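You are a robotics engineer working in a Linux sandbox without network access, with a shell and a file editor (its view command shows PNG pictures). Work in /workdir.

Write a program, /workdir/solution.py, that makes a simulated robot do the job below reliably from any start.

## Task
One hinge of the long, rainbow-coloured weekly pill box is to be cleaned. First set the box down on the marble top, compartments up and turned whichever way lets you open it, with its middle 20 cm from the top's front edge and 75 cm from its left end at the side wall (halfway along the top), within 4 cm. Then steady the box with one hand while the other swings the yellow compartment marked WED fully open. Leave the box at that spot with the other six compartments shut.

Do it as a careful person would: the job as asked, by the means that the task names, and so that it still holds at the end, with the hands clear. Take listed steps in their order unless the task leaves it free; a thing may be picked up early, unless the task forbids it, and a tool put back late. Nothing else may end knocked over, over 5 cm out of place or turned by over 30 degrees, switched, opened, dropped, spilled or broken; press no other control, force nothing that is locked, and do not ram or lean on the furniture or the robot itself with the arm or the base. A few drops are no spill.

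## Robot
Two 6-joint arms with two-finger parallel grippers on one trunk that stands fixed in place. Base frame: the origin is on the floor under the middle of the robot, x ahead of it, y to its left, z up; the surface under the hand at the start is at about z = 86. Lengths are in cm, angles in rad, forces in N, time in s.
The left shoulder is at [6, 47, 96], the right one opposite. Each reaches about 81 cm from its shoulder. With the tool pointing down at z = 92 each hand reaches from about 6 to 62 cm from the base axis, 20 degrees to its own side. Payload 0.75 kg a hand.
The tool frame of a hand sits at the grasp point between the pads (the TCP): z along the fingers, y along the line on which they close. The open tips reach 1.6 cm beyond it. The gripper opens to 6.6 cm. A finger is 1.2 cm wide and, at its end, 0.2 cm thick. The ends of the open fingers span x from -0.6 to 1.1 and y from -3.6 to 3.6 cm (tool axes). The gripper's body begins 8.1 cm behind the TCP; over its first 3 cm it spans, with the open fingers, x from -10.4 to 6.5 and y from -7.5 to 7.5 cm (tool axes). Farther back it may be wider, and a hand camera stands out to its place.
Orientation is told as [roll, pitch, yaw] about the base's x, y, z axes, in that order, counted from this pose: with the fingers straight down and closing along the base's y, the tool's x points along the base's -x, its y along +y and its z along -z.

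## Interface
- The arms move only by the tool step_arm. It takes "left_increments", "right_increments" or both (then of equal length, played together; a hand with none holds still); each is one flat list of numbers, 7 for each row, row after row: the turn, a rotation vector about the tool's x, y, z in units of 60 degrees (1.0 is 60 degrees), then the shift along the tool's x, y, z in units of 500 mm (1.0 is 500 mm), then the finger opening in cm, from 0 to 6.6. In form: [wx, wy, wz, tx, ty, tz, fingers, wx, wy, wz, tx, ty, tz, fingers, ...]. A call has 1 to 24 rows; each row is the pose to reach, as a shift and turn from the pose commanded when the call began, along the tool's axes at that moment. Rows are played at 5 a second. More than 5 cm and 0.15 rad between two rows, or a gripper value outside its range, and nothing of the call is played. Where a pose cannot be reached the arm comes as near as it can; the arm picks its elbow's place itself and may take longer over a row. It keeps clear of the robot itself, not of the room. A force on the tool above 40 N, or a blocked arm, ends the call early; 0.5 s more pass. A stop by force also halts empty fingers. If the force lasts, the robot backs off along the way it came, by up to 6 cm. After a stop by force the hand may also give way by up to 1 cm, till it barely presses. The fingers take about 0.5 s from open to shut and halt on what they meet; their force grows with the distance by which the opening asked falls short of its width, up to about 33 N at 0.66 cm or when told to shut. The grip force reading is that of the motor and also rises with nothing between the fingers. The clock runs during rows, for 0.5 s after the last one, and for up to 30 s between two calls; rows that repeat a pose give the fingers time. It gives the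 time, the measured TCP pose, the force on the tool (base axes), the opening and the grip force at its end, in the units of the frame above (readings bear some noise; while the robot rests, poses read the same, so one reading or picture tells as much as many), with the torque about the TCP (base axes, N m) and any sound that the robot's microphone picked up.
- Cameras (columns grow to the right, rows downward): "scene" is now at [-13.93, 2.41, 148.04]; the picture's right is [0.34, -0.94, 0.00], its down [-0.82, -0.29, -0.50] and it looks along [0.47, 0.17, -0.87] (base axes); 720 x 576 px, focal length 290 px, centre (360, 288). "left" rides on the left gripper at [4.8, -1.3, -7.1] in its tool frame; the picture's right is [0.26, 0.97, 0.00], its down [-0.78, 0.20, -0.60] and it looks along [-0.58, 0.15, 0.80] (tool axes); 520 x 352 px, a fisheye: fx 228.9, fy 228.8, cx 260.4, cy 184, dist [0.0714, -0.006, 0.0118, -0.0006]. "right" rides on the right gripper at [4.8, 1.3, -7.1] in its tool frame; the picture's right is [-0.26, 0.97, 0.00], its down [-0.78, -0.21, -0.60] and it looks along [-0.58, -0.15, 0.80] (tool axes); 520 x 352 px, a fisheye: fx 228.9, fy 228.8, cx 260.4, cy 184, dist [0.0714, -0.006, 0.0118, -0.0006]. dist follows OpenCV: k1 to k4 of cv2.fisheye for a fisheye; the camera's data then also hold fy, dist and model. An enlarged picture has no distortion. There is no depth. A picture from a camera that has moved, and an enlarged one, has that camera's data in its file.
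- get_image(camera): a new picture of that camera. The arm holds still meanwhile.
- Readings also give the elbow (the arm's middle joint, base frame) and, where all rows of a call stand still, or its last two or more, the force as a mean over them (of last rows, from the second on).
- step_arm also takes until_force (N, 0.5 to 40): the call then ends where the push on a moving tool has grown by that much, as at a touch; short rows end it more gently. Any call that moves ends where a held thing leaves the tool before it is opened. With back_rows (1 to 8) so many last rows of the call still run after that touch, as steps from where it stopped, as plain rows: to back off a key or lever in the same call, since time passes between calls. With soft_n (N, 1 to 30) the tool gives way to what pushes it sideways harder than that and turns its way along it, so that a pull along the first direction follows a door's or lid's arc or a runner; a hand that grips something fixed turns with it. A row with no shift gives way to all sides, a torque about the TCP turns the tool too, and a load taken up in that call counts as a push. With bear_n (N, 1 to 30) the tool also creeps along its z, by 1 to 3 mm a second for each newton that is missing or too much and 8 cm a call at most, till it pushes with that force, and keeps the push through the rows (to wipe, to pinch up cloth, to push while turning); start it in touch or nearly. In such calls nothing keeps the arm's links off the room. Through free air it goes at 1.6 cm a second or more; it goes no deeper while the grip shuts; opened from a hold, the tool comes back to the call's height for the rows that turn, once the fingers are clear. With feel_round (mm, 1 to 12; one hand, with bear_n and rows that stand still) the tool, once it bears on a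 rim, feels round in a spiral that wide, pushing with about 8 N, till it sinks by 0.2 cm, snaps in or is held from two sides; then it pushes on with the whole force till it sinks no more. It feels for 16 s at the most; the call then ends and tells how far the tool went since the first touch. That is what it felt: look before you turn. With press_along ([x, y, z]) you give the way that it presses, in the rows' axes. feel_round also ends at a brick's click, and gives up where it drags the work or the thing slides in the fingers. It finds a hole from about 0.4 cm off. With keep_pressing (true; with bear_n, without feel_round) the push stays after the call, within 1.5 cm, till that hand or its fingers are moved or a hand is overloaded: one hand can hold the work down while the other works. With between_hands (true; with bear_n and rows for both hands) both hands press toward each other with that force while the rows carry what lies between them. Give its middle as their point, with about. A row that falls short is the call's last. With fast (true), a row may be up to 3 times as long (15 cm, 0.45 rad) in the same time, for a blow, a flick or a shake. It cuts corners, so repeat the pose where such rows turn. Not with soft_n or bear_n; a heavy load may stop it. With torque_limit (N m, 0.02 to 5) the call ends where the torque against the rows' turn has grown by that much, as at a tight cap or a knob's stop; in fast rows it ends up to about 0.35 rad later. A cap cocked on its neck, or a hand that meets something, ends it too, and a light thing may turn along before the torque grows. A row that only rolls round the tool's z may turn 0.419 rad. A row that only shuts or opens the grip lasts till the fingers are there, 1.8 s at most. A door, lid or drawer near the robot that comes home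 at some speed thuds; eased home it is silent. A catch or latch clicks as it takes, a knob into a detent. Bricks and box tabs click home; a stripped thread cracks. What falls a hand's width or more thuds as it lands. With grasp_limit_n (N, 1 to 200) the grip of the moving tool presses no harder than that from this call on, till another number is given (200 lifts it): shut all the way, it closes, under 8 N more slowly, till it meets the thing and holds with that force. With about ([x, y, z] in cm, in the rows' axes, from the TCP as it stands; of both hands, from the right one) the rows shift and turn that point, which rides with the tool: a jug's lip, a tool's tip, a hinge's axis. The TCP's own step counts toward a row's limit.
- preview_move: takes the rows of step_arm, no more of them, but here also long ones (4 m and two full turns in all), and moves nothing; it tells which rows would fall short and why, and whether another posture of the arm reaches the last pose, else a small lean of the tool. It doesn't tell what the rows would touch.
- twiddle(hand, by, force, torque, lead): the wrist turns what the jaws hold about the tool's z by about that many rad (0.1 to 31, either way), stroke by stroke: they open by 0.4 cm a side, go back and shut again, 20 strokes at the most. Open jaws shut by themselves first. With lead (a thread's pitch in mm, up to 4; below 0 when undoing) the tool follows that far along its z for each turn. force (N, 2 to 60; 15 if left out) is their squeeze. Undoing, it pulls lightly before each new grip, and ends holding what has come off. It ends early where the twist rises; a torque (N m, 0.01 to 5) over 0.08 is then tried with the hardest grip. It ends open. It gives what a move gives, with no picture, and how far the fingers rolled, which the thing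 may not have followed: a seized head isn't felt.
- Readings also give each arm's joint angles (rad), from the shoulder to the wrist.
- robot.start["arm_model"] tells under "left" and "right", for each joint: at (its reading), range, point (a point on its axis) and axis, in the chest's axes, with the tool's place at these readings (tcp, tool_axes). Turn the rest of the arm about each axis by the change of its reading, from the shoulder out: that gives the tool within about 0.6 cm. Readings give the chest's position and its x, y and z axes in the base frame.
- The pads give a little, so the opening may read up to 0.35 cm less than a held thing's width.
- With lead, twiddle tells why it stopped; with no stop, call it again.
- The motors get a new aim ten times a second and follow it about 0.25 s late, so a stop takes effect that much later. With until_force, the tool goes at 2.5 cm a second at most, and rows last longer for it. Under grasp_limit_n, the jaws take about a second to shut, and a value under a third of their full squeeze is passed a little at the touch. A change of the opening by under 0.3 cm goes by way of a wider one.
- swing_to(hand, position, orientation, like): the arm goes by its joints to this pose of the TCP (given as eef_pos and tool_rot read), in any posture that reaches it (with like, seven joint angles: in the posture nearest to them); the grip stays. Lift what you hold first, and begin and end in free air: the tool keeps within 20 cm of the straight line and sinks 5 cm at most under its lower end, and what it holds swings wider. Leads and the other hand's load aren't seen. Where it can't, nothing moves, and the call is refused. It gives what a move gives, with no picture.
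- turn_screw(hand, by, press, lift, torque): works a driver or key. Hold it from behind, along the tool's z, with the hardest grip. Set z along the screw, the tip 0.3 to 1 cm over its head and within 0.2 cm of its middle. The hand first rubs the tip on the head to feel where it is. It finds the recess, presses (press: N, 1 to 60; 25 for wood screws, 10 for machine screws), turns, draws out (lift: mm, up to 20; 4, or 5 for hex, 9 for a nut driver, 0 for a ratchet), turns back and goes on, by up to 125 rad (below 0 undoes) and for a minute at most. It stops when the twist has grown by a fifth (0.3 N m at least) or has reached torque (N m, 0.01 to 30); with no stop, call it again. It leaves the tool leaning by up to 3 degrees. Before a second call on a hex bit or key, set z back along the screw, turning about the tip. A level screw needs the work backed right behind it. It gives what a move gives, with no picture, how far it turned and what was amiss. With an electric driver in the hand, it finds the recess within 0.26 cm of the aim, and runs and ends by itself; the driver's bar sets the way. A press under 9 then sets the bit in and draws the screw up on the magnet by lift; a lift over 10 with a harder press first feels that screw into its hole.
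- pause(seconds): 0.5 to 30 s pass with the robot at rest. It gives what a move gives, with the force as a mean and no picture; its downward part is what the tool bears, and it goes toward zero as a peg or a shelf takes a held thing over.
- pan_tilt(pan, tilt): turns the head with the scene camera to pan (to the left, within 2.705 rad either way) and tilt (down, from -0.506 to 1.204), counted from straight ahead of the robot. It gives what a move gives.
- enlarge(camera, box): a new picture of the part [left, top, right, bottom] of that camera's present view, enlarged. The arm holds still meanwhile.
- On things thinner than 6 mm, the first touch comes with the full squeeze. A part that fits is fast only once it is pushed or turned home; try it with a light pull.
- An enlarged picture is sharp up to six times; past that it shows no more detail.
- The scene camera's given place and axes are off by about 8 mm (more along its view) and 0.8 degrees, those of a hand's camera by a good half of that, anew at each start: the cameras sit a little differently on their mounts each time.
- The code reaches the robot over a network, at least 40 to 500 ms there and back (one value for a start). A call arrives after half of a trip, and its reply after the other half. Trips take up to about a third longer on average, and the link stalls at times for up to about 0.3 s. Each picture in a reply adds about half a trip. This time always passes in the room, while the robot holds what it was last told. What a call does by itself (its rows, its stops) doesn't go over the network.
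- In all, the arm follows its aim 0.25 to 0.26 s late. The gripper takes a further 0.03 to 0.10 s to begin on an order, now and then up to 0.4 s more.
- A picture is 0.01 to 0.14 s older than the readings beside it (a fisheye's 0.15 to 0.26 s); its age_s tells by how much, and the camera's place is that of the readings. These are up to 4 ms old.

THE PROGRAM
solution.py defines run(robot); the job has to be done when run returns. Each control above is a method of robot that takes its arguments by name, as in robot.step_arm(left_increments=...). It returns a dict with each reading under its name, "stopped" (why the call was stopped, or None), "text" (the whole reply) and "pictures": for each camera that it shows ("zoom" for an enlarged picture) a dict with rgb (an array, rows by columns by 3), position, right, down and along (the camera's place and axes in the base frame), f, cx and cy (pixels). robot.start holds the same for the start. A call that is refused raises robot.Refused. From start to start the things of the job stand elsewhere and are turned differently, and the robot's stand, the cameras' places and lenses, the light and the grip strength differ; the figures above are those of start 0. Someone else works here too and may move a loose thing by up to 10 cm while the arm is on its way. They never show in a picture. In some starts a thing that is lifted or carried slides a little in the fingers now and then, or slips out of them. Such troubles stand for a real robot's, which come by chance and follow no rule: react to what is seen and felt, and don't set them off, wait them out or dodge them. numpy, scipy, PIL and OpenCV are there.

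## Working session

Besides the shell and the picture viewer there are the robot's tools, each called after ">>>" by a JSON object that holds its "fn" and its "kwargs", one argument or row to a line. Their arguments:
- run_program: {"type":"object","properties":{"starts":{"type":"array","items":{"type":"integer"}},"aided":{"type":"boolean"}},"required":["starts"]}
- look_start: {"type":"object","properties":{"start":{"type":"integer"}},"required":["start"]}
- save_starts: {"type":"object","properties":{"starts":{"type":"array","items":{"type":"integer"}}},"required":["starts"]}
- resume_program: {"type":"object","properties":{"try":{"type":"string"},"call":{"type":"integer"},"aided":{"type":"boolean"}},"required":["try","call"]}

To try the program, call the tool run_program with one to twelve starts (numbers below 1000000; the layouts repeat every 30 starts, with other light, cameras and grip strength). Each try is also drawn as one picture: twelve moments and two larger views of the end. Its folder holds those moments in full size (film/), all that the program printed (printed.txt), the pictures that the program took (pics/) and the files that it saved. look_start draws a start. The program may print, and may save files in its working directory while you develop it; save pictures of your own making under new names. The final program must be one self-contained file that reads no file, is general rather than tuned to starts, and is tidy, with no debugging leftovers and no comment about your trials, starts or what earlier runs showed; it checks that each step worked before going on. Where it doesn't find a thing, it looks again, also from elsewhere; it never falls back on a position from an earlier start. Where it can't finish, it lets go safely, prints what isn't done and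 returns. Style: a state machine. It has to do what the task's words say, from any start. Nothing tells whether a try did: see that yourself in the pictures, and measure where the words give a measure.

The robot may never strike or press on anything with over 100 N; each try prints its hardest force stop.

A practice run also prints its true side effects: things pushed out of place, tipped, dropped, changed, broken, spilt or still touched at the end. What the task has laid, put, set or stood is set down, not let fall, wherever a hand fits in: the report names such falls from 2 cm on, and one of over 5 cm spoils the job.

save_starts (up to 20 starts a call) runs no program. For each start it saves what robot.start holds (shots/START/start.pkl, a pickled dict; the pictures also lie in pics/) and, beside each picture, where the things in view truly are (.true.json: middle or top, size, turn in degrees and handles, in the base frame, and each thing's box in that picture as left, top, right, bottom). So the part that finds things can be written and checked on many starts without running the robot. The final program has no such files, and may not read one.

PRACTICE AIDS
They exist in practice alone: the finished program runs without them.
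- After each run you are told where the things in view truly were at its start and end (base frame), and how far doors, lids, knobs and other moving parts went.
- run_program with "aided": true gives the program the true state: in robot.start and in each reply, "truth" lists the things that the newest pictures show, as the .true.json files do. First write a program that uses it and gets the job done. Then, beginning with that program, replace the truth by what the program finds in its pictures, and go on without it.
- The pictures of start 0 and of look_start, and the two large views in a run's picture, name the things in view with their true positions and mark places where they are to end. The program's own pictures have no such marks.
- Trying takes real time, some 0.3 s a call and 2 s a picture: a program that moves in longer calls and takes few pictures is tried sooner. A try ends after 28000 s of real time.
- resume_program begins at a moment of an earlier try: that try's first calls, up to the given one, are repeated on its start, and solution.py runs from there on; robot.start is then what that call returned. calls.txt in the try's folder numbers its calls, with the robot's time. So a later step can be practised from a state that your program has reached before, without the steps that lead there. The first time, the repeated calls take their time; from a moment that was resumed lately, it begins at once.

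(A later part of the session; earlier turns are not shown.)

>>> {"fn": "resume_program", "kwargs": {
  "try": "007_start14",
  "call": 49,
  "aided": true
}}

```text
start 14: the program ran to its end; ended at 107 s after 22 calls; force stops 0; side effects: pill box is still touched; pill box/sat is still touched; picture: runs/010_start14/film.png
truly, at the start (base frame, cm): pill box middle [43.9, 3.4, 87.1], turned -118.0 degrees; marble top top [63.5, -10.0, 86.0], turned -90.0 degrees; flip middle [45.0, 5.7, 88.4], turned to -0.0 degrees (shut 0.0, open 125.0); flip middle [40.2, -3.5, 88.4], turned to -0.0 degrees (shut 0.0, open 125.0); flip middle [41.4, -1.2, 88.4], turned to -0.0 degrees (shut 0.0, open 125.0); flip middle [42.6, 1.1, 88.4], turned to -0.0 degrees (shut 0.0, open 125.0); flip middle [43.8, 3.4, 88.4], turned to -0.0 degrees (shut 0.0, open 125.0); flip middle [46.2, 8.0, 88.4], turned to -0.0 degrees (shut 0.0, open 125.0); flip middle [47.4, 10.4, 88.4], turned to -0.0 degrees (shut 0.0, open 125.0)
truly, at the end (base frame, cm): pill box middle [47.7, -9.9, 87.1], turned -118.0 degrees; marble top top [63.5, -10.0, 86.0], turned -90.0 degrees; flip middle [52.0, -9.2, 90.1], turned to 125.0 degrees (shut 0.0, open 125.0); flip middle [45.2, -14.4, 88.4], turned to -0.0 degrees (shut 0.0, open 125.0); flip middle [46.4, -12.1, 88.4], turned to -0.0 degrees (shut 0.0, open 125.0); flip middle [44.0, -16.7, 88.4], turned to -0.0 degrees (shut 0.0, open 125.0); flip middle [47.7, -9.9, 88.4], turned to -0.0 degrees (shut 0.0, open 125.0); flip middle [50.1, -5.3, 88.4], turned to -0.0 degrees (shut 0.0, open 125.0); flip middle [51.4, -3.0, 88.4], turned to -0.0 degrees (shut 0.0, open 125.0); sponge middle [62.0, -32.0, 87.6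]; squeegee middle [67.0, 10.0, 87.2], turned -90.0 degrees; toothbrush middle [79.5, -11.0, 86.8], turned -87.0 degrees; plastic cup middle [64.0, -45.0, 91.0], turned -90.0 degrees; bud vase middle [78.0, -30.0, 93.5], turned -90.0 degrees; glass spray middle [90.0, -4.0, 99.5], turned -55.0 degrees; glass spray trigger middle [87.9, -1.0, 108.5], turned to -0.0 degrees (shut 0.0, open 20.0)
truly, parts that move: flip turns from 0 (shut) to 125 (open) degrees: -0 at the start, -0 to -0 on the way, -0 at the end; flip turns from 0 (shut) to 125 (open) degrees: -0 at the start, -0 to -0 on the way, -0 at the end; flip turns from 0 (shut) to 125 (open) degrees: -0 at the start, -0 to -0 on the way, -0 at the end; flip turns from 0 (shut) to 125 (open) degrees: -0 at the start, -0 to -0 on the way, -0 at the end; flip turns from 0 (shut) to 125 (open) degrees: -0 at the start, -0 to -0 on the way, -0 at the end; flip turns from 0 (shut) to 125 (open) degrees: -0 at the start, -0 to -0 on the way, -0 at the end; flip turns from 0 (shut) to 125 (open) degrees: -0 at the start, -0 to -0 on the way, -0 at the end; flip turns from 0 (shut) to 125 (open) degrees: -0 at the start, -0 to -0 on the way, -0 at the end
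2 -11.81  86.54] [   1.7    1.7 -121. ] share 0.94 [0, 1, 3, 4, 5, 6] truth ([47.7, -9.9, 87.1], -118.0, 1) [62.4]
tip [-2.68  0.63  4.74] (0.7, 4.9)
  [12] left t=91.6 p [ 49.61 -10.52  95.47] err [-0.22  0.02  0.25] dq [ -4  -6  -1 -14  13  10] mv [  8  39 -52  60 -23 -43] F [-9.3, 16.4, 3.2] w 6.6 0.2 sp 3.8 b 0.55  
  [12] follow {'err': array([ 0.06, -0.02,  0.1 ]), 'leads': [[4, 6, 8, 11, 3, -2], [-3, -38, -1, 8, -11, -6]]}
  [13] fit [ 46.47 -11.77  86.47] [   1.7    1.9 -121. ] share 0.97 [0, 3, 4, 5, 6] truth ([47.7, -9.9, 87.1], -118.0, 1) [96.2]
tip [-2.67  2.25  5.13] (2.1, 5)
  [14] left t=94.5 p [ 50.18 -10.95  95.25] err [-0.19 -0.04  0.25] dq [ -2  -7   3 -12   2   7] mv [  3  25 -19  73 -19 -61] F [-8.4, 13.6, 4.2] w 6.6 0.1 sp 3.7 b 0.52  
  [14] follow {'err': array([ 0.02, -0.06,  0.01]), 'leads': [[4, 7, 8, 12, 3, -2], [-3, -38, -3, 8, -5, -7]]}
  [15] fit [ 46.36 -11.74  86.43] [   2.     2.2 -121.1] share 0.98 [3, 4, 5, 6] truth ([47.7, -9.9, 87.1], -118.0, 1) [114.9]
tip [-2.65  3.22  4.88] (3, 4.9)
  [16] left t=97.0 p [ 50.53 -11.29  95.06] err [-0.    0.09  0.19] dq [ 0 -4  0 -8  6  3] mv [ -5  26 -34  33   8 -19] F [-13.3, 25.3, 4.4] w 6.6 0.0 sp 3.3 b 0.53  
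  [16] follow {'err': array([-0.09, -0.02, -0.09]), 'leads': [[4, 5, 8, 9, -4, -2], [-3, -38, -1, 8, -5, -4]]}
  [17] fit [ 46.4  -11.82  86.4 ] [   2.1    1.7 -121.4] share 0.99 [1, 3, 4] truth ([47.7, -9.9, 87.1], -118.0, 1) [125.0]
tip [-2.58  3.68  4.73] (3.8, 4.8)
  [18] left t=99.8 p [ 49.77 -10.83  95.21] err [ 0.11 -0.1  -2.56] dq [ -1  43 -10  11   5 -15] mv [  0 -87  56 -99   1  78] F [14.6, -25.5, -5.7] w 6.6 0.0 sp 3.8 b 0.53  
  [18] follow {'err': array([ 0.03, -0.1 , -0.05]), 'leads': [[4, 5, 10, 9, -4, 10], [-3, -42, -1, -5, -5, -4]]}
  [19] fit [ 46.43 -11.81  86.43] [   1.5    1.9 -121.2] share 0.98 [0, 3, 4, 5, 6] truth ([47.8, -9.9, 87.1], -118.0, 1) [125.0]
tip [-2.5   2.55  4.9 ] (2.5, 5)
  [20] left t=103.7 p [47.69 -9.81 96.31] err [ 0.15 -0.17 -2.35] dq [  1  41 -13  -7   2   1] mv [ -18  -82   71 -147   59  124] F [14.0, -24.5, -4.3] w 6.6 0.0 sp 4.5 b 0.59  
  [20] follow {'err': array([-0.18, -0.18,  0.11]), 'leads': [[4, 5, 12, 9, -3, 2], [-2, -41, -1, 3, -5, -4]]}
  [21] fit [ 46.72 -11.78  86.6 ] [   1.4    1.8 -120.8] share 0.98 [0, 1, 3, 4, 5, 6] truth ([47.7, -9.9, 87.1], -118.0, 1) [125.0]
tip [-2.17 -0.26  5.95] (0, 6)
  [22] fit [48.66 -9.93 86.62] [  -0.2   -0.  -118.2] share 1.00 [3, 4, 5] truth ([47.7, -9.9, 87.1], -118.0, 1) [125.0]
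```

```bash
cd /workdir; d=$(ls -d runs/* | tail -1); echo $d; cut -c1-200 $d/printed.txt | head -24
```

```text
runs/010_start14
  [0] fingers {'shift': array([-0.02, -0.11,  0.03]), 'share': np.float64(1.0)}
  [0] fingers {'shift': array([-0.35,  0.07, -0.55]), 'share': np.float64(0.93)}
  [1] fit [ 46.22 -11.85  86.6 ] [   2.1    1.6 -120.9] share 0.97 [0, 1, 3, 4, 5] truth ([47.6, -9.8, 87.1], -118.0, 0) []
tip [-2.67 -3.16  1.42]
  [2] left t=75.3 p [46.39 -8.63 91.57] err [-0.19 -0.08  0.32] dq [ -1  -9   4 -14  -4   9] mv [0 0 0 0 0 0] F [-13.3, 23.7, 1.1] w 6.6 0.1 sp 5.6 b 0.58  
  [2] follow {'err': array([-0.02,  0.07, -0.08]), 'leads': [[3, 9, 8, 8, 5, -4], [-3, -30, -5, 7, -8, -8]]}
  [3] fit [ 46.35 -11.76  86.59] [   2.2    1.6 -120.8] share 0.97 [0, 1, 3, 4, 5] truth ([47.6, -9.9, 87.1], -118.0, 0) []
tip [-2.51 -2.14  1.35] (-2.0, 1.4)
  [4] left t=78.4 p [46.43 -8.47 92.24] err [-0.22  0.16 -2.98] dq [-1 37  9 -8 -2  2] mv [ -1 -55 -11 -16  18  25] F [0.2, 1.0, -9.4] w 6.6 0.1 sp 5.5 b 0.60  
  [4] follow {'err': array([-0.03,  0.15, -0.7 ]), 'leads': [[3, 9, 8, 8, 3, -2], [-3, -35, -8, 8, -8, -8]]}
  [5] fit [ 46.44 -11.78  86.6 ] [   2.3    1.7 -120.7] share 0.96 [0, 1, 3, 4, 5] truth ([47.6, -9.9, 87.1], -118.0, 0) [0.4]
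tip [-2.71 -2.22  2.  ] (-2.0, 2.7)
  [6] left t=82.2 p [46.78 -8.82 93.55] err [-0.13  0.15 -3.04] dq [  0  40   4 -14   4   7] mv [  0  -5 -21  13  -2  -6] F [0.6, 1.1, -8.4] w 6.6 0.0 sp 5.2 b 0.61  
  [6] follow {'err': array([-0.01, -0.01, -0.22]), 'leads': [[3, 9, 8, 13, 3, -2], [-3, -38, -5, 8, -8, -8]]}
  [7] fit [ 46.61 -11.84  86.64] [   2.     1.8 -120.9] share 0.91 [0, 1, 3, 4, 6] truth ([47.7, -9.9, 87.1], -118.0, 1) [18.6]
tip [-2.54 -1.78  3.22] (-1.6, 3.5)
  [8] left t=85.6 p [47.58 -9.37 94.81] err [-0.22 -0.02  0.25] dq [ -3  -8   7   2   0 -11] mv [  7  54 -24  56 -24 -29] F [-9.5, 15.6, 1.3] w 6.6 0.0 sp 4.9 b 0.58  
  [8] follow {'err': array([ 0.03, -0.09,  0.03]), 'leads': [[3, 9, 8, 2, 3, -2], [-3, -38, -7, 8, -2, 6]]}
  [9] fit [ 46.57 -11.82  86.56] [   2.1    1.6 -120.9] share 0.95 [0, 1, 3, 4, 6] truth ([47.7, -9.9, 87.1], -118.0, 1) [44.5]
tip [-2.53 -0.52  4.41] (-0.7, 4.4)
  [10] left t=88.5 p [48.45 -9.79 95.07] err [-0.31  0.06  0.09] dq [-5 -8  9 -2  8 -3] mv [  7  26 -36  61 -20 -42] F [-12.3, 21.0, 2.9] w 6.6 0.1 sp 4.5 b 0.57  
  [10] follow {'err': array([-0.08,  0.07, -0.18]), 'leads': [[4, 8, 8, 2, 3, -2], [-3, -38, -8, 8, -7, 4]]}
  [11] fit [ 46.52 -11.81  86.54] [   1.7    1.7 -121. ] share 0.94 [0, 1, 3, 4, 5, 6] truth ([47.7, -9.9, 87.1], -118.0, 1) [62.4]
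tip [-2.68  0.63  4.74] (0.7, 4.9)
```

```bash
cd /workdir/dev && ls -la && cat a_base.py b_vision.py
```

```text
total 104
drwxr-xr-x 2 agent agent 4096 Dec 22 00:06 .
drwxr-xr-x 7 agent agent 4096 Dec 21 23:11 ..
-rw-r--r-- 1 agent agent 2976 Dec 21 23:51 a_base.py
-rw-r--r-- 1 agent agent 8068 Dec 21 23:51 b_vision.py
-rw-r--r-- 1 agent agent 8180 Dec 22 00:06 c_arm.py
-rw-r--r-- 1 agent agent 1077 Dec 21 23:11 e1.py
-rw-r--r-- 1 agent agent 1010 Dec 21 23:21 e2.py
-rw-r--r-- 1 agent agent 2868 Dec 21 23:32 e3.py
-rw-r--r-- 1 agent agent 2506 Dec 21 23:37 e4.py
-rw-r--r-- 1 agent agent  495 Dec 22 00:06 e5.py
-rw-r--r-- 1 agent agent  906 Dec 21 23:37 ehead.py
-rw-r--r-- 1 agent agent  561 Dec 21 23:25 hue.py
-rw-r--r-- 1 agent agent 5435 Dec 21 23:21 lib0.py
-rw-r--r-- 1 agent agent  400 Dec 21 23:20 mont.py
-rw-r--r-- 1 agent agent  153 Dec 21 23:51 probe.py
-rw-r--r-- 1 agent agent 1592 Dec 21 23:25 t1.py
-rw-r--r-- 1 agent agent 2927 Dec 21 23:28 t2.py
-rw-r--r-- 1 agent agent 1701 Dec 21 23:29 t3.py
-rw-r--r-- 1 agent agent 1052 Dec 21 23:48 t4.py
-rw-r--r-- 1 agent agent  732 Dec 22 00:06 t5.py
-rw-r--r-- 1 agent agent 6482 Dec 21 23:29 vis0.py
-rw-r--r-- 1 agent agent 3108 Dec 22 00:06 z_dev.py
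"""Set the weekly pill box down on its spot on the marble top and open WED.

Lengths are in cm, angles in rad.  The box frame has its origin under the
middle of the box, x towards SUN, y towards the hinges and z up.
"""
import itertools

import cv2
import numpy as np
from scipy.ndimage import map_coordinates
from scipy.spatial.transform import Rotation

UP = np.array([0.0, 0.0, 1.0])
TOOL_DOWN = np.diag([-1.0, 1.0, -1.0])

# The task.
TOP_Z = 86.0
FROM_FRONT = 20.0
FROM_LEFT = 75.0
WED = 2

# The pill box.
PITCH = 2.6
LID_TOP = 2.4
HINGE = np.array([0.0, 2.1, 2.3])
LID = ((-1.2, 1.2), (-2.08, 2.08), (2.2, 2.4))
TAB = ((-0.69, 0.69), (-2.44, -1.9), (2.23, 2.37))
BOX = ((-9.2, 9.2), (-2.5, 2.1), (0.0, 2.4))
FULLY_OPEN = np.radians(125)
# Per lid, MON to SUN: range of hue in degrees and least saturation.
COLOURS = ((345, 374, 0.5), (18, 40, 0.58), (42, 70, 0.55), (95, 150, 0.33),
           (175, 215, 0.33), (225, 262, 0.33), (270, 325, 0.3))
OTHER, DARK = -1, -2

# The gripper.
WIDE = 6.6
TIP_X = (-0.15, 0.83)
TIP_Z = 1.65


# ---------------------------------------------------------------- geometry

def turn(vector):
    return Rotation.from_rotvec(np.asarray(vector, float)).as_matrix()


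def turn_vector(matrix):
    return Rotation.from_matrix(matrix).as_rotvec()


def heading(angle):
    return np.array([np.cos(angle), np.sin(angle), 0.0])


def wrap(angle):
    return (angle + np.pi) % (2 * np.pi) - np.pi


def corners(ranges):
    return np.array(list(itertools.product(*ranges)), float)


class Pose:
    """A place p with axes R (as columns)."""

    def __init__(self, p, R):
        self.p = np.asarray(p, float)
        self.R = np.asarray(R, float)

    def __matmul__(self, other):
        return Pose(self(other.p), self.R @ other.R)

    def __call__(self, points):
        return np.asarray(points, float) @ self.R.T + self.p

    def inverse(self):
        return Pose(-self.p @ self.R, self.R.T)

    def shifted(self, by):
        return Pose(self.p + by, self.R)

    @property
    def yaw(self):
        return np.arctan2(self.R[1, 0], self.R[0, 0])

    @property
    def lean(self):
        return np.arccos(np.clip(self.R[2, 2], -1, 1))


def lying(xy, yaw):
    """The pose of the box when it lies flat on the top."""
    return Pose([xy[0], xy[1], TOP_Z], turn(UP * yaw))


def robust_fit(residuals, x, steps, scales, spreads, noise):
    """Gauss-Newton with Cauchy weights of shrinking scale.

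    steps are the finite differences; spreads hold x near zero, weighed against
    residuals whose scatter is noise times the scale.
    """
    x = np.array(x, float)
    prior = 1 / np.asarray(spreads, float) ** 2
    for scale in scales:
        r = residuals(x)
        J = np.stack([(residuals(x + d) - r) / s for d, s in zip(np.diag(steps), steps)], 1)
        w = 1 / (1 + (r / scale) ** 2) / (noise * scale) ** 2
        x -= np.linalg.solve(J.T @ (J * w[:, None]) + np.diag(prior), J.T @ (w * r) + prior * x)
    return x


# ------------------------------------------------------------------ vision

class View:
    """A picture with the model of its camera."""

    def __init__(self, picture):
        self.rgb = picture["rgb"]
        u, _, vt = np.linalg.svd(np.c_[picture["right"], picture["down"], picture["along"]])
        self.pose = Pose(picture["position"], u @ vt)
        self.f = picture["f"]
        self.centre = np.array([picture["cx"], picture["cy"]]) - 0.5
        self.dist = picture.get("dist") if picture.get("model") == "fisheye" else None
        self._labels = None

    def pixels(self, points):
        d = (np.asarray(points, float) - self.pose.p) @ self.pose.R
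        if self.dist is None:
            return self.centre + self.f * d[..., :2] / np.maximum(d[..., 2:], 0.01)
        r = np.hypot(d[..., 0], d[..., 1]) + 1e-9
        a = np.arctan2(r, d[..., 2])
        a = a * np.polyval([*self.dist[::-1], 1.0], a * a)
        return self.centre + d[..., :2] * (self.f * a / r)[..., None]

    def depth(self, point):
        return (point - self.pose.p) @ self.pose.R[:, 2]

    def window(self, points, margin):
        """The part of the picture round these points, for enlarge."""
        uv = self.pixels(points)
        size = self.rgb.shape[1::-1]
        low = np.clip(uv.min(0) - margin, 0, np.subtract(size, 40))
        high = np.clip(uv.max(0) + margin, low + 40, size)
        return [int(v) for v in (*low, *high)]

    @property
    def labels(self):
        """For each pixel the lid whose colour it has, DARK (the robot) or OTHER."""
        if self._labels is None:
            smooth = cv2.GaussianBlur(self.rgb, (0, 0), 0.7).astype(np.float32) / 255
            hue, sat, val = cv2.split(cv2.cvtColor(smooth, cv2.COLOR_RGB2HSV))
            labels = np.full(hue.shape, OTHER, np.int8)
            labels[(val < 0.35) & (sat * val < 0.1)] = DARK
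            for lid, (low, high, least) in enumerate(COLOURS):
                labels[((hue - low) % 360 < high - low) & (sat > least) & (sat * val > 0.12)] = lid
            self._labels = labels
        return self._labels


def search_box(view, middle, reach):
    """The flat box pose whose row of colours best matches the picture, or None."""
    cell = 0.3
    xs = np.arange(middle[0] - reach[0], middle[0] + reach[0], cell)
    ys = np.arange(middle[1] - reach[1], middle[1] + reach[1], cell)
    grid = np.stack(np.broadcast_arrays(xs[:, None], ys[None, :], TOP_Z + LID_TOP), -1)
    uv = view.pixels(grid).astype(np.float32)
    plan = cv2.remap((view.labels + 2).astype(np.uint8), uv[..., 0], uv[..., 1], cv2.INTER_NEAREST)
    border = int(9 / cell)
    maps = [np.pad(np.sqrt(cv2.GaussianBlur((plan == lid + 2).astype(np.float32), (0, 0), 0.9 / cell)),
                   border) for lid in range(7)]
    best, box = 2.3, None
    for yaw in np.radians(np.arange(0, 360, 4)):
        score = 0
        for lid in range(7):
            i, j = np.round((lid - 3) * PITCH * heading(yaw)[:2] / cell).astype(int) + border
            score = score + maps[lid][i:i + len(xs), j:j + len(ys)]
        i, j = np.unravel_index(score.argmax(), score.shape)
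        if score[i, j] > best:
            best, box = score[i, j], lying((xs[i], ys[j]), yaw)
    return box


def lid_solids(lid, angle=0.0):
    """The corners of a lid and of its tab in the box frame."""
    solids = np.array([corners(LID), corners(TAB)])
    if angle:
        solids = (solids - HINGE) @ turn([-angle, 0, 0]).T + HINGE
    return solids + [(lid - 3) * PITCH, 0, 0]


def hull_distance(vertices, pixels):
    """Signed distance of pixels from the convex hull of vertices, negative inside."""
    a = vertices[cv2.convexHull(vertices.astype(np.float32), returnPoints=False)[:, 0]]
    edge = np.roll(a, -1, 0) - a
    normal = np.c_[edge[:, 1], -edge[:, 0]] / (np.linalg.norm(edge, axis=1)[:, None] + 1e-9)
    return (pixels @ normal.T - (a * normal).sum(1)).max(1)


def lid_distance(view, box, lid, pixels, angle=0.0):
    plate, tab = view.pixels(box(lid_solids(lid, angle)))
    return np.minimum(hull_distance(plate, pixels), hull_distance(tab, pixels))


def lid_outlines(view, box, lids):
    """Per lid: its outline's pixels, without lettering and hidden stretches, and pixels per cm."""
    hidden = np.pad(view.labels == DARK, 1, constant_values=True).astype(np.uint8)
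    hidden = cv2.dilate(hidden, np.ones((7, 7), np.uint8))[1:-1, 1:-1] > 0
    outlines = {}
    for lid in lids:
        depth = view.depth(box([(lid - 3) * PITCH, 0, LID_TOP]))
        if depth < 2.5:
            continue
        per_cm = view.f / depth
        mask = cv2.morphologyEx((view.labels == lid).astype(np.uint8), cv2.MORPH_OPEN, np.ones((3, 3)))
        found = [contour[:, 0] for contour in cv2.findContours(mask, cv2.RETR_EXTERNAL, cv2.CHAIN_APPROX_NONE)[0]
                 if cv2.contourArea(contour) > 0.15 * per_cm ** 2
                 and lid_distance(view, box, lid, contour.mean(0))[0] < 2.0 * per_cm]
        if not found:
            continue
        uv = np.concatenate(found)
        uv = uv[(hull_distance(uv, uv) > -0.25 * per_cm) & ~hidden[uv[:, 1], uv[:, 0]]]
        uv = uv[::max(1, round(per_cm / 10))]
        if len(uv) > 15:
            outlines[lid] = uv.astype(float), per_cm
    return outlines


def fit_box(view, guess, lids=range(7)):
    """The box pose that lays the shut lids on their outlines in a pinhole view, or None."""
    outlines = lid_outlines(view, guess, lids)
    if len(outlines) < 3:
        return None
    pivot = guess([(np.mean(list(outlines)) - 3) * PITCH, 0, LID_TOP])

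    def pose(x):
        R = turn(x[3:6])
        return Pose(pivot + x[:3] + R @ (guess.p - pivot), R @ guess.R)

    def residuals(x):
        box = pose(x)
        eye = box.inverse()(view.pose.p)
        parts = []
        for lid, (uv, per_cm) in outlines.items():
            d = lid_distance(view, box, lid, uv)
            side = eye[0] - (lid - 3) * PITCH
            nearer = lid + int(np.sign(side))
            if abs(side) > PITCH / 2 and nearer in lids:
                d = np.maximum(d, -lid_distance(view, box, nearer, uv))
            parts.append((d + 0.8 + x[6]) / per_cm)
        return np.concatenate(parts)

    best, box = 0.55, None
    for widest in (0.5, 0.1, 1.5):
        x = robust_fit(residuals, np.zeros(7), [0.005] * 3 + [0.001] * 3 + [0.1],
                       np.maximum(0.03, widest * 0.8 ** np.arange(22)), [2, 2, 2, 0.15, 0.15, 0.2, 0.3], 1.5)
        share = np.mean(np.abs(residuals(x)) < 0.06)
        if share > best:
            best, box = share, pose(x)
        if best > 0.85:
            break
    note("fit", view=view, box=box or guess, outlines=outlines, share=best)
    return box


def finger_outline():
    """Points on the edges of the open fingertips that outline them in the hand camera."""
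    back = np.linspace(0.15, 3, 8)[:, None]
    across = np.linspace(*TIP_X, 7)[1:-1, None]
    one = np.r_[[TIP_X[0], WIDE / 2, TIP_Z] + back * [-0.36, 0.09, -1],
                [TIP_X[1], WIDE / 2 + 0.15, TIP_Z] + back * [0.21, 0.43, -1],
                [0, WIDE / 2, TIP_Z] + across * [1, 0, 0]]
    return np.r_[one, one * [1, -1, 1]]


def fit_fingers(view, tool):
    """By how much the open fingers appear shifted in the tool frame, or None."""
    dark = (cv2.GaussianBlur(view.rgb, (0, 0), 1).max(2) < 115).astype(np.uint8)
    field = cv2.distanceTransform(1 - dark, cv2.DIST_L2, 5) - cv2.distanceTransform(dark, cv2.DIST_L2, 5)
    outline = finger_outline()

    def residuals(shift):
        uv = view.pixels(tool(outline + shift[..., None, :]))
        return map_coordinates(field, [uv[..., 1], uv[..., 0]], order=1, mode="nearest") * 10 / view.f

    shifts = corners([np.arange(-1.65, 1.66, 0.15)] * 3)
    shift = shifts[np.minimum(np.abs(residuals(shifts)), 0.25).sum(1).argmin()]
    shift = robust_fit(residuals, shift, [0.03] * 3, [0.1] * 3 + [0.05] * 3 + [0.03] * 5, [2] * 3, 1.0)
    share = np.mean(np.abs(residuals(shift)) < 0.07)
    note("fingers", shift=shift, share=share)
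    return shift if share > 0.65 else None
```

```bash
cd /workdir/dev && cat c_arm.py z_dev.py ehead.py
```

```text
# -------------------------------------------------------------------- arms

class Trouble(Exception):
    """A step did not work."""


def split_tilt(R):
    """A tool orientation as a level tilt vector and a turn about the vertical."""
    axis = np.cross(-UP, R[:, 2])
    tilt = axis / (np.linalg.norm(axis) + 1e-12) * np.arccos(np.clip(-R[2, 2], -1, 1))
    level = turn(-tilt) @ R @ TOOL_DOWN
    return tilt, np.arctan2(level[1, 0], level[0, 0])


class Arm:
    """One arm with its gripper and hand camera."""

    def __init__(self, robot, side):
        self.robot, self.side = robot, side
        self._read(robot.start)
        self.aim = self.pose
        self.opening = WIDE
        model = robot.start["arm_model"][side]
        shoulder, elbow, wrist = (np.array(model["point"][i]) for i in (1, 3, 5))
        self.shoulder = shoulder + robot.start["chest position"]
        self.links = np.linalg.norm([elbow - shoulder, wrist - elbow, model["tcp"] - wrist], axis=1)
        self.roll_limit = model["range"][6][1]
        self.lens = View(robot.start["pictures"][side])
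        self.mount = self.pose.inverse() @ self.lens.pose
        self.mount_error = np.zeros(3)
        self.leads = np.array([[0.003, 0.008, 0.008, 0.008, 0.006, 0.008],
                               [-0.003, -0.03, -0.006, -0.008, -0.008, -0.008]])

    def _read(self, reply):
        angles = Rotation.from_euler("xyz", reply[self.side + "_tool_rot"])
        self.pose = Pose(reply[self.side + "_eef_pos"], angles.as_matrix() @ TOOL_DOWN)
        self.width = reply[self.side + "_gripper_width"]

    def spare(self, tool):
        """How much farther the arm could stretch than it must for this tool pose."""
        upper, fore, hand = self.links
        return upper + fore - np.linalg.norm(tool.p - hand * tool.R[:, 2] - self.shoulder)

    def joints(self, tool):
        """Waist, shoulder, elbow, forearm roll, wrist bend and wrist roll for a tool pose."""
        upper, fore, hand = self.links
        y, z = tool.R[:, 1], tool.R[:, 2]
        d = tool.p - hand * z - self.shoulder
        far = np.linalg.norm(d)
        waist, rise = np.arctan2(d[1], d[0]), np.arcsin(d[2] / far)
        first = rise + np.arccos(np.clip((upper ** 2 + far ** 2 - fore ** 2) / (2 * upper * far), -1, 1))
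        second = rise - np.arccos(np.clip((fore ** 2 + far ** 2 - upper ** 2) / (2 * fore * far), -1, 1))
        along, side, over = (turn(UP * waist) @ turn([0, -second, 0])).T
        forearm = np.arctan2(z @ side, -z @ over)
        axis = side * np.cos(forearm) + over * np.sin(forearm)
        return np.array([waist, -first, first - second, forearm, np.arccos(np.clip(z @ along, -1, 1)),
                         np.arctan2(y @ np.cross(z, axis), y @ axis)])

    def tool(self, joints):
        """The tool pose for these joint angles."""
        p, R = self.shoulder, np.eye(3)
        for angle, axis, link in zip(joints, (2, 1, 1, 0, 1, 0), (0, *self.links[:2], 0, self.links[2], 0)):
            R = R @ turn(angle * np.eye(3)[axis])
            p = p + link * R[:, 0]
        return Pose(p, R @ turn([0, np.pi / 2, 0]))

    def reaches(self, tool, spare):
        """Whether the arm has this much reach to spare and its wrist stays clear of its limits."""
        forearm, bend, roll = self.joints(tool)[3:]
        slack = min(spare, 3.0) * 0.05
        return (self.spare(tool) > spare and abs(forearm) < 2.2 and 0.08 + slack < bend < 2.1
                and abs(roll) < self.roll_limit - 0.03 - slack)

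    def route(self, start, end, pace=1.0):
        """Poses on a straight way from start to end within the joints' ranges, or None."""
        (tilt0, yaw0), (tilt1, yaw1) = split_tilt(start.R), split_tilt(end.R)
        short = wrap(yaw1 - yaw0)
        for swing in (short, short - np.copysign(2 * np.pi, short)):
            count = max(np.linalg.norm(end.p - start.p) / 2.0,
                        (abs(swing) + np.linalg.norm(tilt1 - tilt0)) / 0.1)
            way = [Pose(start.p + s * (end.p - start.p),
                        turn(tilt0 + s * (tilt1 - tilt0)) @ turn(UP * (yaw0 + s * swing)) @ TOOL_DOWN)
                   for s in np.linspace(0, 1, int(count / pace) + 2)]
            rolls = [self.joints(tool)[5] for tool in way]
            if np.abs(np.diff(rolls)).max() < 1.5 and all(self.reaches(tool, 0.3) for tool in way[1:]):
                return way[1:]
        return None

    def play(self, aims, **options):
        """Command these poses in turn."""
        even, last = [], self.aim
        for aim in aims:
            step = last.inverse() @ aim
            spin = turn_vector(step.R)
            count = int(max(np.linalg.norm(step.p) / 4.8, np.linalg.norm(spin) / 0.145)) + 1
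            even += [last @ Pose(step.p * k / count, turn(spin * k / count)) for k in range(1, count + 1)]
            last = aim
        for first in range(0, len(even), 24):
            part = even[first:first + 24]
            rows = []
            for aim in part:
                step = self.aim.inverse() @ aim
                rows += [*turn_vector(step.R) / (np.pi / 3), *step.p / 50, self.opening]
            reply = self.robot.step_arm(**{self.side + "_increments": [float(v) for v in rows]}, **options)
            self._read(reply)
            self.aim = part[-1]
            note("play", arm=self, reply=reply)
            if reply["stopped"]:
                self.aim = self.pose
                raise Trouble(f"the {self.side} arm was stopped: {reply['stopped']}")

    def follow(self, way, learn=True):
        """Take the measured pose along these poses.

        Friction makes each joint trail its command, so the command leads it by
        what that joint last trailed by when it turned the same way.
        """
        start = last = self.joints(self.pose)
        lead = self.joints(self.aim) - last
        run, aims = np.zeros(6), []
        for tool in way:
            joints = self.joints(tool)
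            step = joints - last
            moving = np.abs(step) > 0.001
            run = np.where(moving & (run * step < 0), step, run + step * moving)
            lead = np.where(moving, np.where(step > 0, *self.leads), lead)
            if not aims:
                aims.append(self.tool(last + lead))
            aims.append(self.tool(joints + lead))
            last = joints
        self.play(aims + aims[-1:])
        reached = self.joints(self.pose)
        trail = np.clip(self.joints(self.aim) - reached, -0.06, 0.06)
        for leads, sign in zip(self.leads, (1, -1)):
            fresh = learn & (run * sign > 0.004)
            leads[fresh] += 0.7 * (trail - leads)[fresh]
        note("follow", err=self.pose.p - way[-1].p, leads=(self.leads * 1000).round().astype(int).tolist())

    def move(self, tool, pace=1.0, learn=True):
        way = self.route(self.pose, tool, pace)
        if way is None:
            raise Trouble(f"the {self.side} arm has no way to {np.round(tool.p, 1)}")
        self.follow(way, learn)

    def settle(self, tool, within=0.25, pace=0.4):
        """Move to a pose and make up for what is then missing."""
        for _ in range(3):
            self.move(tool, pace)
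            if np.linalg.norm(tool.p - self.pose.p) < within:
                break

    def grip(self, opening, **options):
        self.opening = opening
        self.play([self.aim] * 3, **options)

    def view(self, points, margin):
        """An enlarged picture of these points; it also brings the measured pose up to date."""
        self.lens.pose = self.pose @ self.mount.shifted(-self.mount_error)
        reply = self.robot.enlarge(camera=self.side, box=self.lens.window(points, margin))
        view = View(reply["pictures"]["zoom"])
        self.pose = view.pose @ self.mount.inverse()
        view.pose = self.pose @ self.mount.shifted(-self.mount_error)
        return view

    def calibrate(self):
        """Learn from the open fingers where the hand camera truly sits."""
        self.mount_error = np.zeros(3)
        shift = fit_fingers(self.view(self.pose(finger_outline()), 20), self.pose)
        if shift is not None:
            self.mount_error = shift
        return shift is not None


import pickle
np.set_printoptions(precision=2, suppress=True, linewidth=200)
LOG=[]; STATE={'n':0,'truth':None}
def eul(R): return np.degrees(Rotation.from_matrix(R).as_euler('xyz')).round(1)
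def draw(view,box,outlines=None,ang={}):
    im=view.rgb.copy()
    for k in range(7):
        for c in view.pixels(box(lid_solids(k,ang.get(k,0)))):
            if np.abs(c).max()<1e4: cv2.polylines(im,[np.round(cv2.convexHull(c.astype(np.float32))*16).astype(np.int32)],True,(0,0,0),1,cv2.LINE_AA,4)
    for q,_ in (outlines or {}).values(): im[q[:,1].astype(int),q[:,0].astype(int)]=(0,255,255)
    return im
def tr():
    t=STATE['truth'] or []
    b=[x for x in t if x['name']=='pill box']; f=[x for x in t if x['name']=='flip']
    return (b[0]['centre'],b[0]['yaw'],b[0]['tilt']) if b else None,[x['now'] for x in f if abs(x['now'])>0.05]
def note(kind,**k):
    n=STATE['n']
    if kind=='play':
        a,r=k['arm'],k['reply']; s=a.side
        extra={x:v for x,v in r.items() if not any(x.startswith(y) for y in('left','right','chest','head','time','text','truth','pictures','stopped'))}
        print(f'  [{n}] {s} t={r["time"]} p',a.pose.p,'err',a.pose.p-a.aim.p,'dq',np.round(1000*(jq(a,a.pose)-jq(a,a.aim))).astype(int),'mv',np.round(1000*(jq(a,a.aim)-STATE.get(s,jq(a,a.aim)))).astype(int),'F',r[s+'_force'],'w',a.width,r[s+'_finger_force'],'sp %.1f b %.2f'%(a.spare(a.pose),a.joints(a.pose)[4]),r['stopped'] or '',extra or ''); STATE[s]=jq(a,a.aim)
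    elif kind=='fit':
        print(f'  [{n}] fit',k['box'].p,eul(k['box'].R),'share %.2f'%k['share'],list(k['outlines']),'truth',*tr())
        cv2.imwrite(f'fit_{n:03d}.jpg',draw(k['view'],k['box'],k['outlines'])[...,::-1])
    else: print(f'  [{n}]',kind,{a:(np.round(b,2) if isinstance(b,(float,np.ndarray)) else b) for a,b in k.items()})
class Spy:
    def __init__(s,robot):
        s.r=robot; s.start=robot.start; s.Refused=robot.Refused
        s.f=open('replies.pkl','wb'); pickle.dump(s.start,s.f); STATE['truth']=s.start.get('truth')
    def __getattr__(s,name):
        def f(**k):
            STATE['n']+=1; r=getattr(s.r,name)(**k)
            pickle.dump((name,k,r),s.f); s.f.flush()
            if r.get('truth'): STATE['truth']=r['truth']
            return r
        return f
def restore(robot,path,n):
    f=open(path,'rb'); st=pickle.load(f); robot.start=st; arms={s:Arm(robot,s) for s in('left','right')}; done=set(); sv=None
    for i in range(n):
        nm,k,r=pickle.load(f)
        if nm=='enlarge' and k['camera'] in arms and k['camera'] not in done:
            a=arms[k['camera']]; v=View(r['pictures']['zoom']); a.mount_error=fit_fingers(v,v.pose@a.mount.inverse()); done.add(a.side)
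        if nm=='get_image' and k['camera']=='scene': sv=View(r['pictures']['scene'])
        for s,a in arms.items():
            if s+'_eef_pos' in r: a._read(r)
            if s+'_increments' in k:
                w=np.array(k[s+'_increments'][-7:]); a.aim=a.aim@Pose(w[3:6]*50,turn(w[:3]*np.pi/3)); a.opening=w[6]
                if r['stopped']: a.aim=a.pose
    return arms['left'],arms['right'],sv
def jq(a,t): return a.joints(t)

def grasp_in_box(x, tilt, flip):
    R = turn([0, tilt, 0]) @ turn(UP * np.pi * flip) @ TOOL_DOWN
    low = min((R @ [tx, 0, TIP_Z])[2] for tx in TIP_X)
    return Pose([x, -0.15, 0.55 - low], R)
def scene(robot):
    return View(robot.get_image(camera='scene')['pictures']['scene'])
def scene_fit(robot, sv, box, lids=range(7)):
    v=View(robot.enlarge(camera='scene',box=sv.window(box(corners(BOX)),15))['pictures']['zoom'])
    return fit_box(v,box,lids)
def look(arm, box, search=True, lids=range(7)):
    v=arm.view(box(corners(BOX)),15)
    g=search_box(v,box.p,(14,14)) if search else box
    return fit_box(v,g,lids)

TIP=np.array([np.mean(TIP_X),WIDE/2,TIP_Z])
def hook(y,z,tilt,x=-2.6):
    s,c=np.sin(np.radians(tilt)),np.cos(np.radians(tilt)); R=np.c_[[1,0,0],[0,-c,-s],[0,s,-c]]
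    return Pose(np.array([x,y,z])-R@TIP,R)
SIX=(0,1,3,4,5,6)
def tip(arm,b): return (b.inverse()@arm.pose)(TIP)
```

```bash
cd /workdir/dev && cat e4.py e5.py t5.py t4.py ../truth.py mont.py; ls /workdir /workdir/runs
```

```text
def run(robot):
    robot=Spy(robot); L,Rr=Arm(robot,'left'),Arm(robot,'right')
    top=[t for t in robot.start['truth'] if t['name']=='marble top'][0]['top']; goal=np.array([top[0]-16,top[1]])
    L.calibrate(); Rr.calibrate()
    L.move(Pose([28,28,106],TOOL_DOWN))
    sv=scene(robot); box=search_box(sv,(45,0),(35,50)); box=scene_fit(robot,sv,box); box=lying(box.p,box.yaw)
    target=lying(goal,np.radians(-118))
    A=Rr; best=None
    for x,t,f in itertools.product((0,2.6,-2.6,5.2),np.radians([0,15,-15,28,-28]),(0,1)):
        G=grasp_in_box(x,t,f); ps=[(b@G).shifted(UP*h) for b in(box,target) for h in(0,6)]
        if all(A.reaches(p,3.5) for p in ps) and A.route(ps[1],ps[3]):
            c=abs(x)*.3+abs(t)*3+abs(A.posture(ps[0])[3])*.3
            if best is None or c<best[0]: best=(c,G,x,t,f)
    print(best); G=best[1]
    A.move((box@G).shifted(UP*12)); A.move((box@G).shifted(UP*6))
    b=look(A,box); A.settle((b@G).shifted(UP*3.5),0.3)
    b=look(A,b,False); A.advance(b@G); A.settle(b@G,0.3)
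    b=look(A,b,False); print('tool in box',(b.inverse()@A.pose).p,G.p)
    A.grip(0,grasp_limit_n=15)
    b=look(A,b,False); held=A.pose.inverse()@b; print('tool in box',held.inverse().p,eul(held.inverse().R@G.R.T)); z0=A.pose.p[2]
    A.move(A.aim.shifted(UP*6),0.5)
    b=look(A,A.pose@held,False); held=A.pose.inverse()@b; print('tool in box',held.inverse().p,eul(held.inverse().R@G.R.T))
    dest=Pose(target.p,turn(UP*(target.yaw-b.yaw))@b.R)@held.inverse(); dest.p[2]=z0
    A.move(dest.shifted(UP*5),0.6); A.move(dest.shifted(UP*1.5),0.4); A.settle(dest.shifted(UP*1.5),0.3)
    b=look(A,A.pose@held,False); held=A.pose.inverse()@b; print('tool in box',held.inverse().p,eul(held.inverse().R@G.R.T))
    A.move(A.aim.shifted(-UP*(A.pose.p[2]-z0+0.4)),0.2)
    A.grip(WIDE); b=look(A,b,False)
    A.move(A.aim.shifted(UP*8),0.6); b=look(A,b,False)
    G=grasp_in_box(5.2,np.radians(38),1); print(G.R)
    A.move((b@G).shifted(UP*6)); b=look(A,b); A.settle((b@G).shifted(UP*3.5),0.3)
    b=look(A,b,False); A.advance(b@G); A.settle(b@G,0.3)
    scene_fit(robot,sv,target)
    A.grip(0,grasp_limit_n=25); A.view(b(corners(BOX)),15)
    scene_fit(robot,sv,target)

    sv=scene(robot)
    L.move((target@hook(-6,7,52))); b=look(L,target); print('tip',tip(L,b))
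    L.advance(b@hook(-4.5,3,52)); b=look(L,b,False); print('tip',tip(L,b))
    L.advance(b@hook(-3.5,1.3,52)); L.settle(b@hook(-3.5,1.3,52)); b=look(L,b,False); print('tip',tip(L,b))
    scene_fit(robot,sv,target); scene(robot)
def run(robot):
    robot=Spy(robot); L,A,sv=restore(robot,'/workdir/runs/007_start14/replies.pkl',49)
    b=lying((46.3,-12),np.radians(-121)).shifted(UP*.7); b=look(L,b,False,SIX); print('tip',tip(L,b))
    for y,z,t in((-2.0,1.4,52),(-2.0,2.7,52),(-1.6,3.5,53),(-.7,4.4,56),(.7,4.9,59),(2.1,5,62),(3,4.9,64),(3.8,4.8,65),(2.5,5,62),(0,6,58)):
        L.move(b@hook(y,z,t),0.3); b=look(L,b,False,SIX); print('tip',tip(L,b),(y,z))
    scene_fit(robot,sv,lying((47.5,-10),np.radians(-118)),SIX)
exec(open('t4.py').read().split('if sys.argv')[0]); exec(open('ehead.py').read())
class R: start=pickle.load(open('../shots/0/start.pkl','rb'))
L,A=Arm(R,'left'),Arm(R,'right')
t=Pose([40,0,95],turn([.2,-.3,.5])@TOOL_DOWN); u=L.tool(L.joints(t)); print(u.p,eul(u.R@t.R.T))
for g in((47.5,-10),(47.5,-5),(42.5,-10),(42.5,-5)):
    for yaw in(-110,-118,-125,-140,-155,-165):
        B=lying(g,np.radians(yaw)); o=[]
        for t in(32,38): o.append('H%d b%.2f'%(t,A.joints(B@grasp_in_box(5.2,np.radians(t),1))[4]))
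        for y,z,t in((-4,1.3,52),(4,4.9,55),(4,4.9,62),(4,4.9,70)):
            T=B@hook(y,z,t); q=L.joints(T); o.append('O%d sp%.1f b%.2f f%.1f r%.1f'%(t,L.spare(T),q[4],q[3],q[5]))
        print(g,yaw,' | '.join(o))
import sys,time
for f in('a_base.py','b_vision.py','c_arm.py','z_dev.py'): exec(open(f).read())
last={}
def note(kind,**k): last.update(k)
def replies(p):
    f=open(p,'rb'); out=[pickle.load(f)]
    while True:
        try: out.append(pickle.load(f))
        except EOFError: return out
if sys.argv[0].endswith("t4.py"):
  rng=np.random.default_rng(0)
  R=replies(sys.argv[1])
  for n,(nm,k,r) in list(enumerate(R))[1:]:
    if nm!='enlarge' or n<3: continue
    v=View(r['pictures']['zoom']); t=[x for x in r['truth'] if x['name']=='pill box']
    if not t: continue
    t=t[0]; g=Pose(np.array(t['centre'])-[0,0,1.1],turn(UP*np.radians(t['yaw']))); t0=time.time(); b=fit_box(v,g); dt=time.time()-t0
    if b is None: print(n,k['camera'],'none'); continue
    sh=last['share']; E=[]
    for i in range(6):
        c=fit_box(v,Pose(b.p+rng.normal(0,.6,3),turn(rng.normal(0,.04,3))@b.R))
        E.append(np.nan if c is None else np.linalg.norm(c([-2.6,-2.4,2])-b([-2.6,-2.4,2])))
    print(n,k['camera'],b.p,eul(b.R),'%.2f %.2fs'%(sh,dt),np.array(E))
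import json,pickle,sys,glob,os
import numpy as np
for i in sorted(int(os.path.basename(d)) for d in glob.glob('shots/*')):
    s=pickle.load(open(f'shots/{i}/start.pkl','rb'))
    th=[]
    for c in ['scene','left','right']:
        th+=json.load(open(f'shots/{i}/pics/000_{c}.true.json'))['things']
    seen={}
    for t in th:
        seen.setdefault(t['name'],t)
    p=seen.get('pill box',{}); m=seen.get('marble top',{})
    print(i,'box',p.get('centre'),p.get('size'),p.get('yaw'),p.get('tilt'),'| top',m.get('top'),m.get('size'),m.get('yaw'),'|',[(k,v.get('centre')) for k,v in seen.items() if k not in('pill box','marble top','flip')], s['head pan, tilt'], np.round(s['pictures']['scene']['position'],1),s['left_eef_pos'],s['right_eef_pos'], s['chest position'])
import sys
from PIL import Image
out=sys.argv[1]; cols=int(sys.argv[2]); ims=[Image.open(f).convert('RGB') for f in sys.argv[3:]]
w=max(i.width for i in ims); h=max(i.height for i in ims); rows=-(-len(ims)//cols)
m=Image.new('RGB',(w*cols,h*rows))
for k,i in enumerate(ims): m.paste(i,((k%cols)*w,(k//cols)*h))
if m.width>1600: m=m.resize((1600,int(m.height*1600/m.width)),Image.LANCZOS)
m.save(out)
/workdir:
dev
pics
runs
shots
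solution.py
start0
truth.py

/workdir/runs:
002_start0
003_start0
004_start0
005_start10
006_start14
007_start14
008_start14
009_start14
010_start14
```

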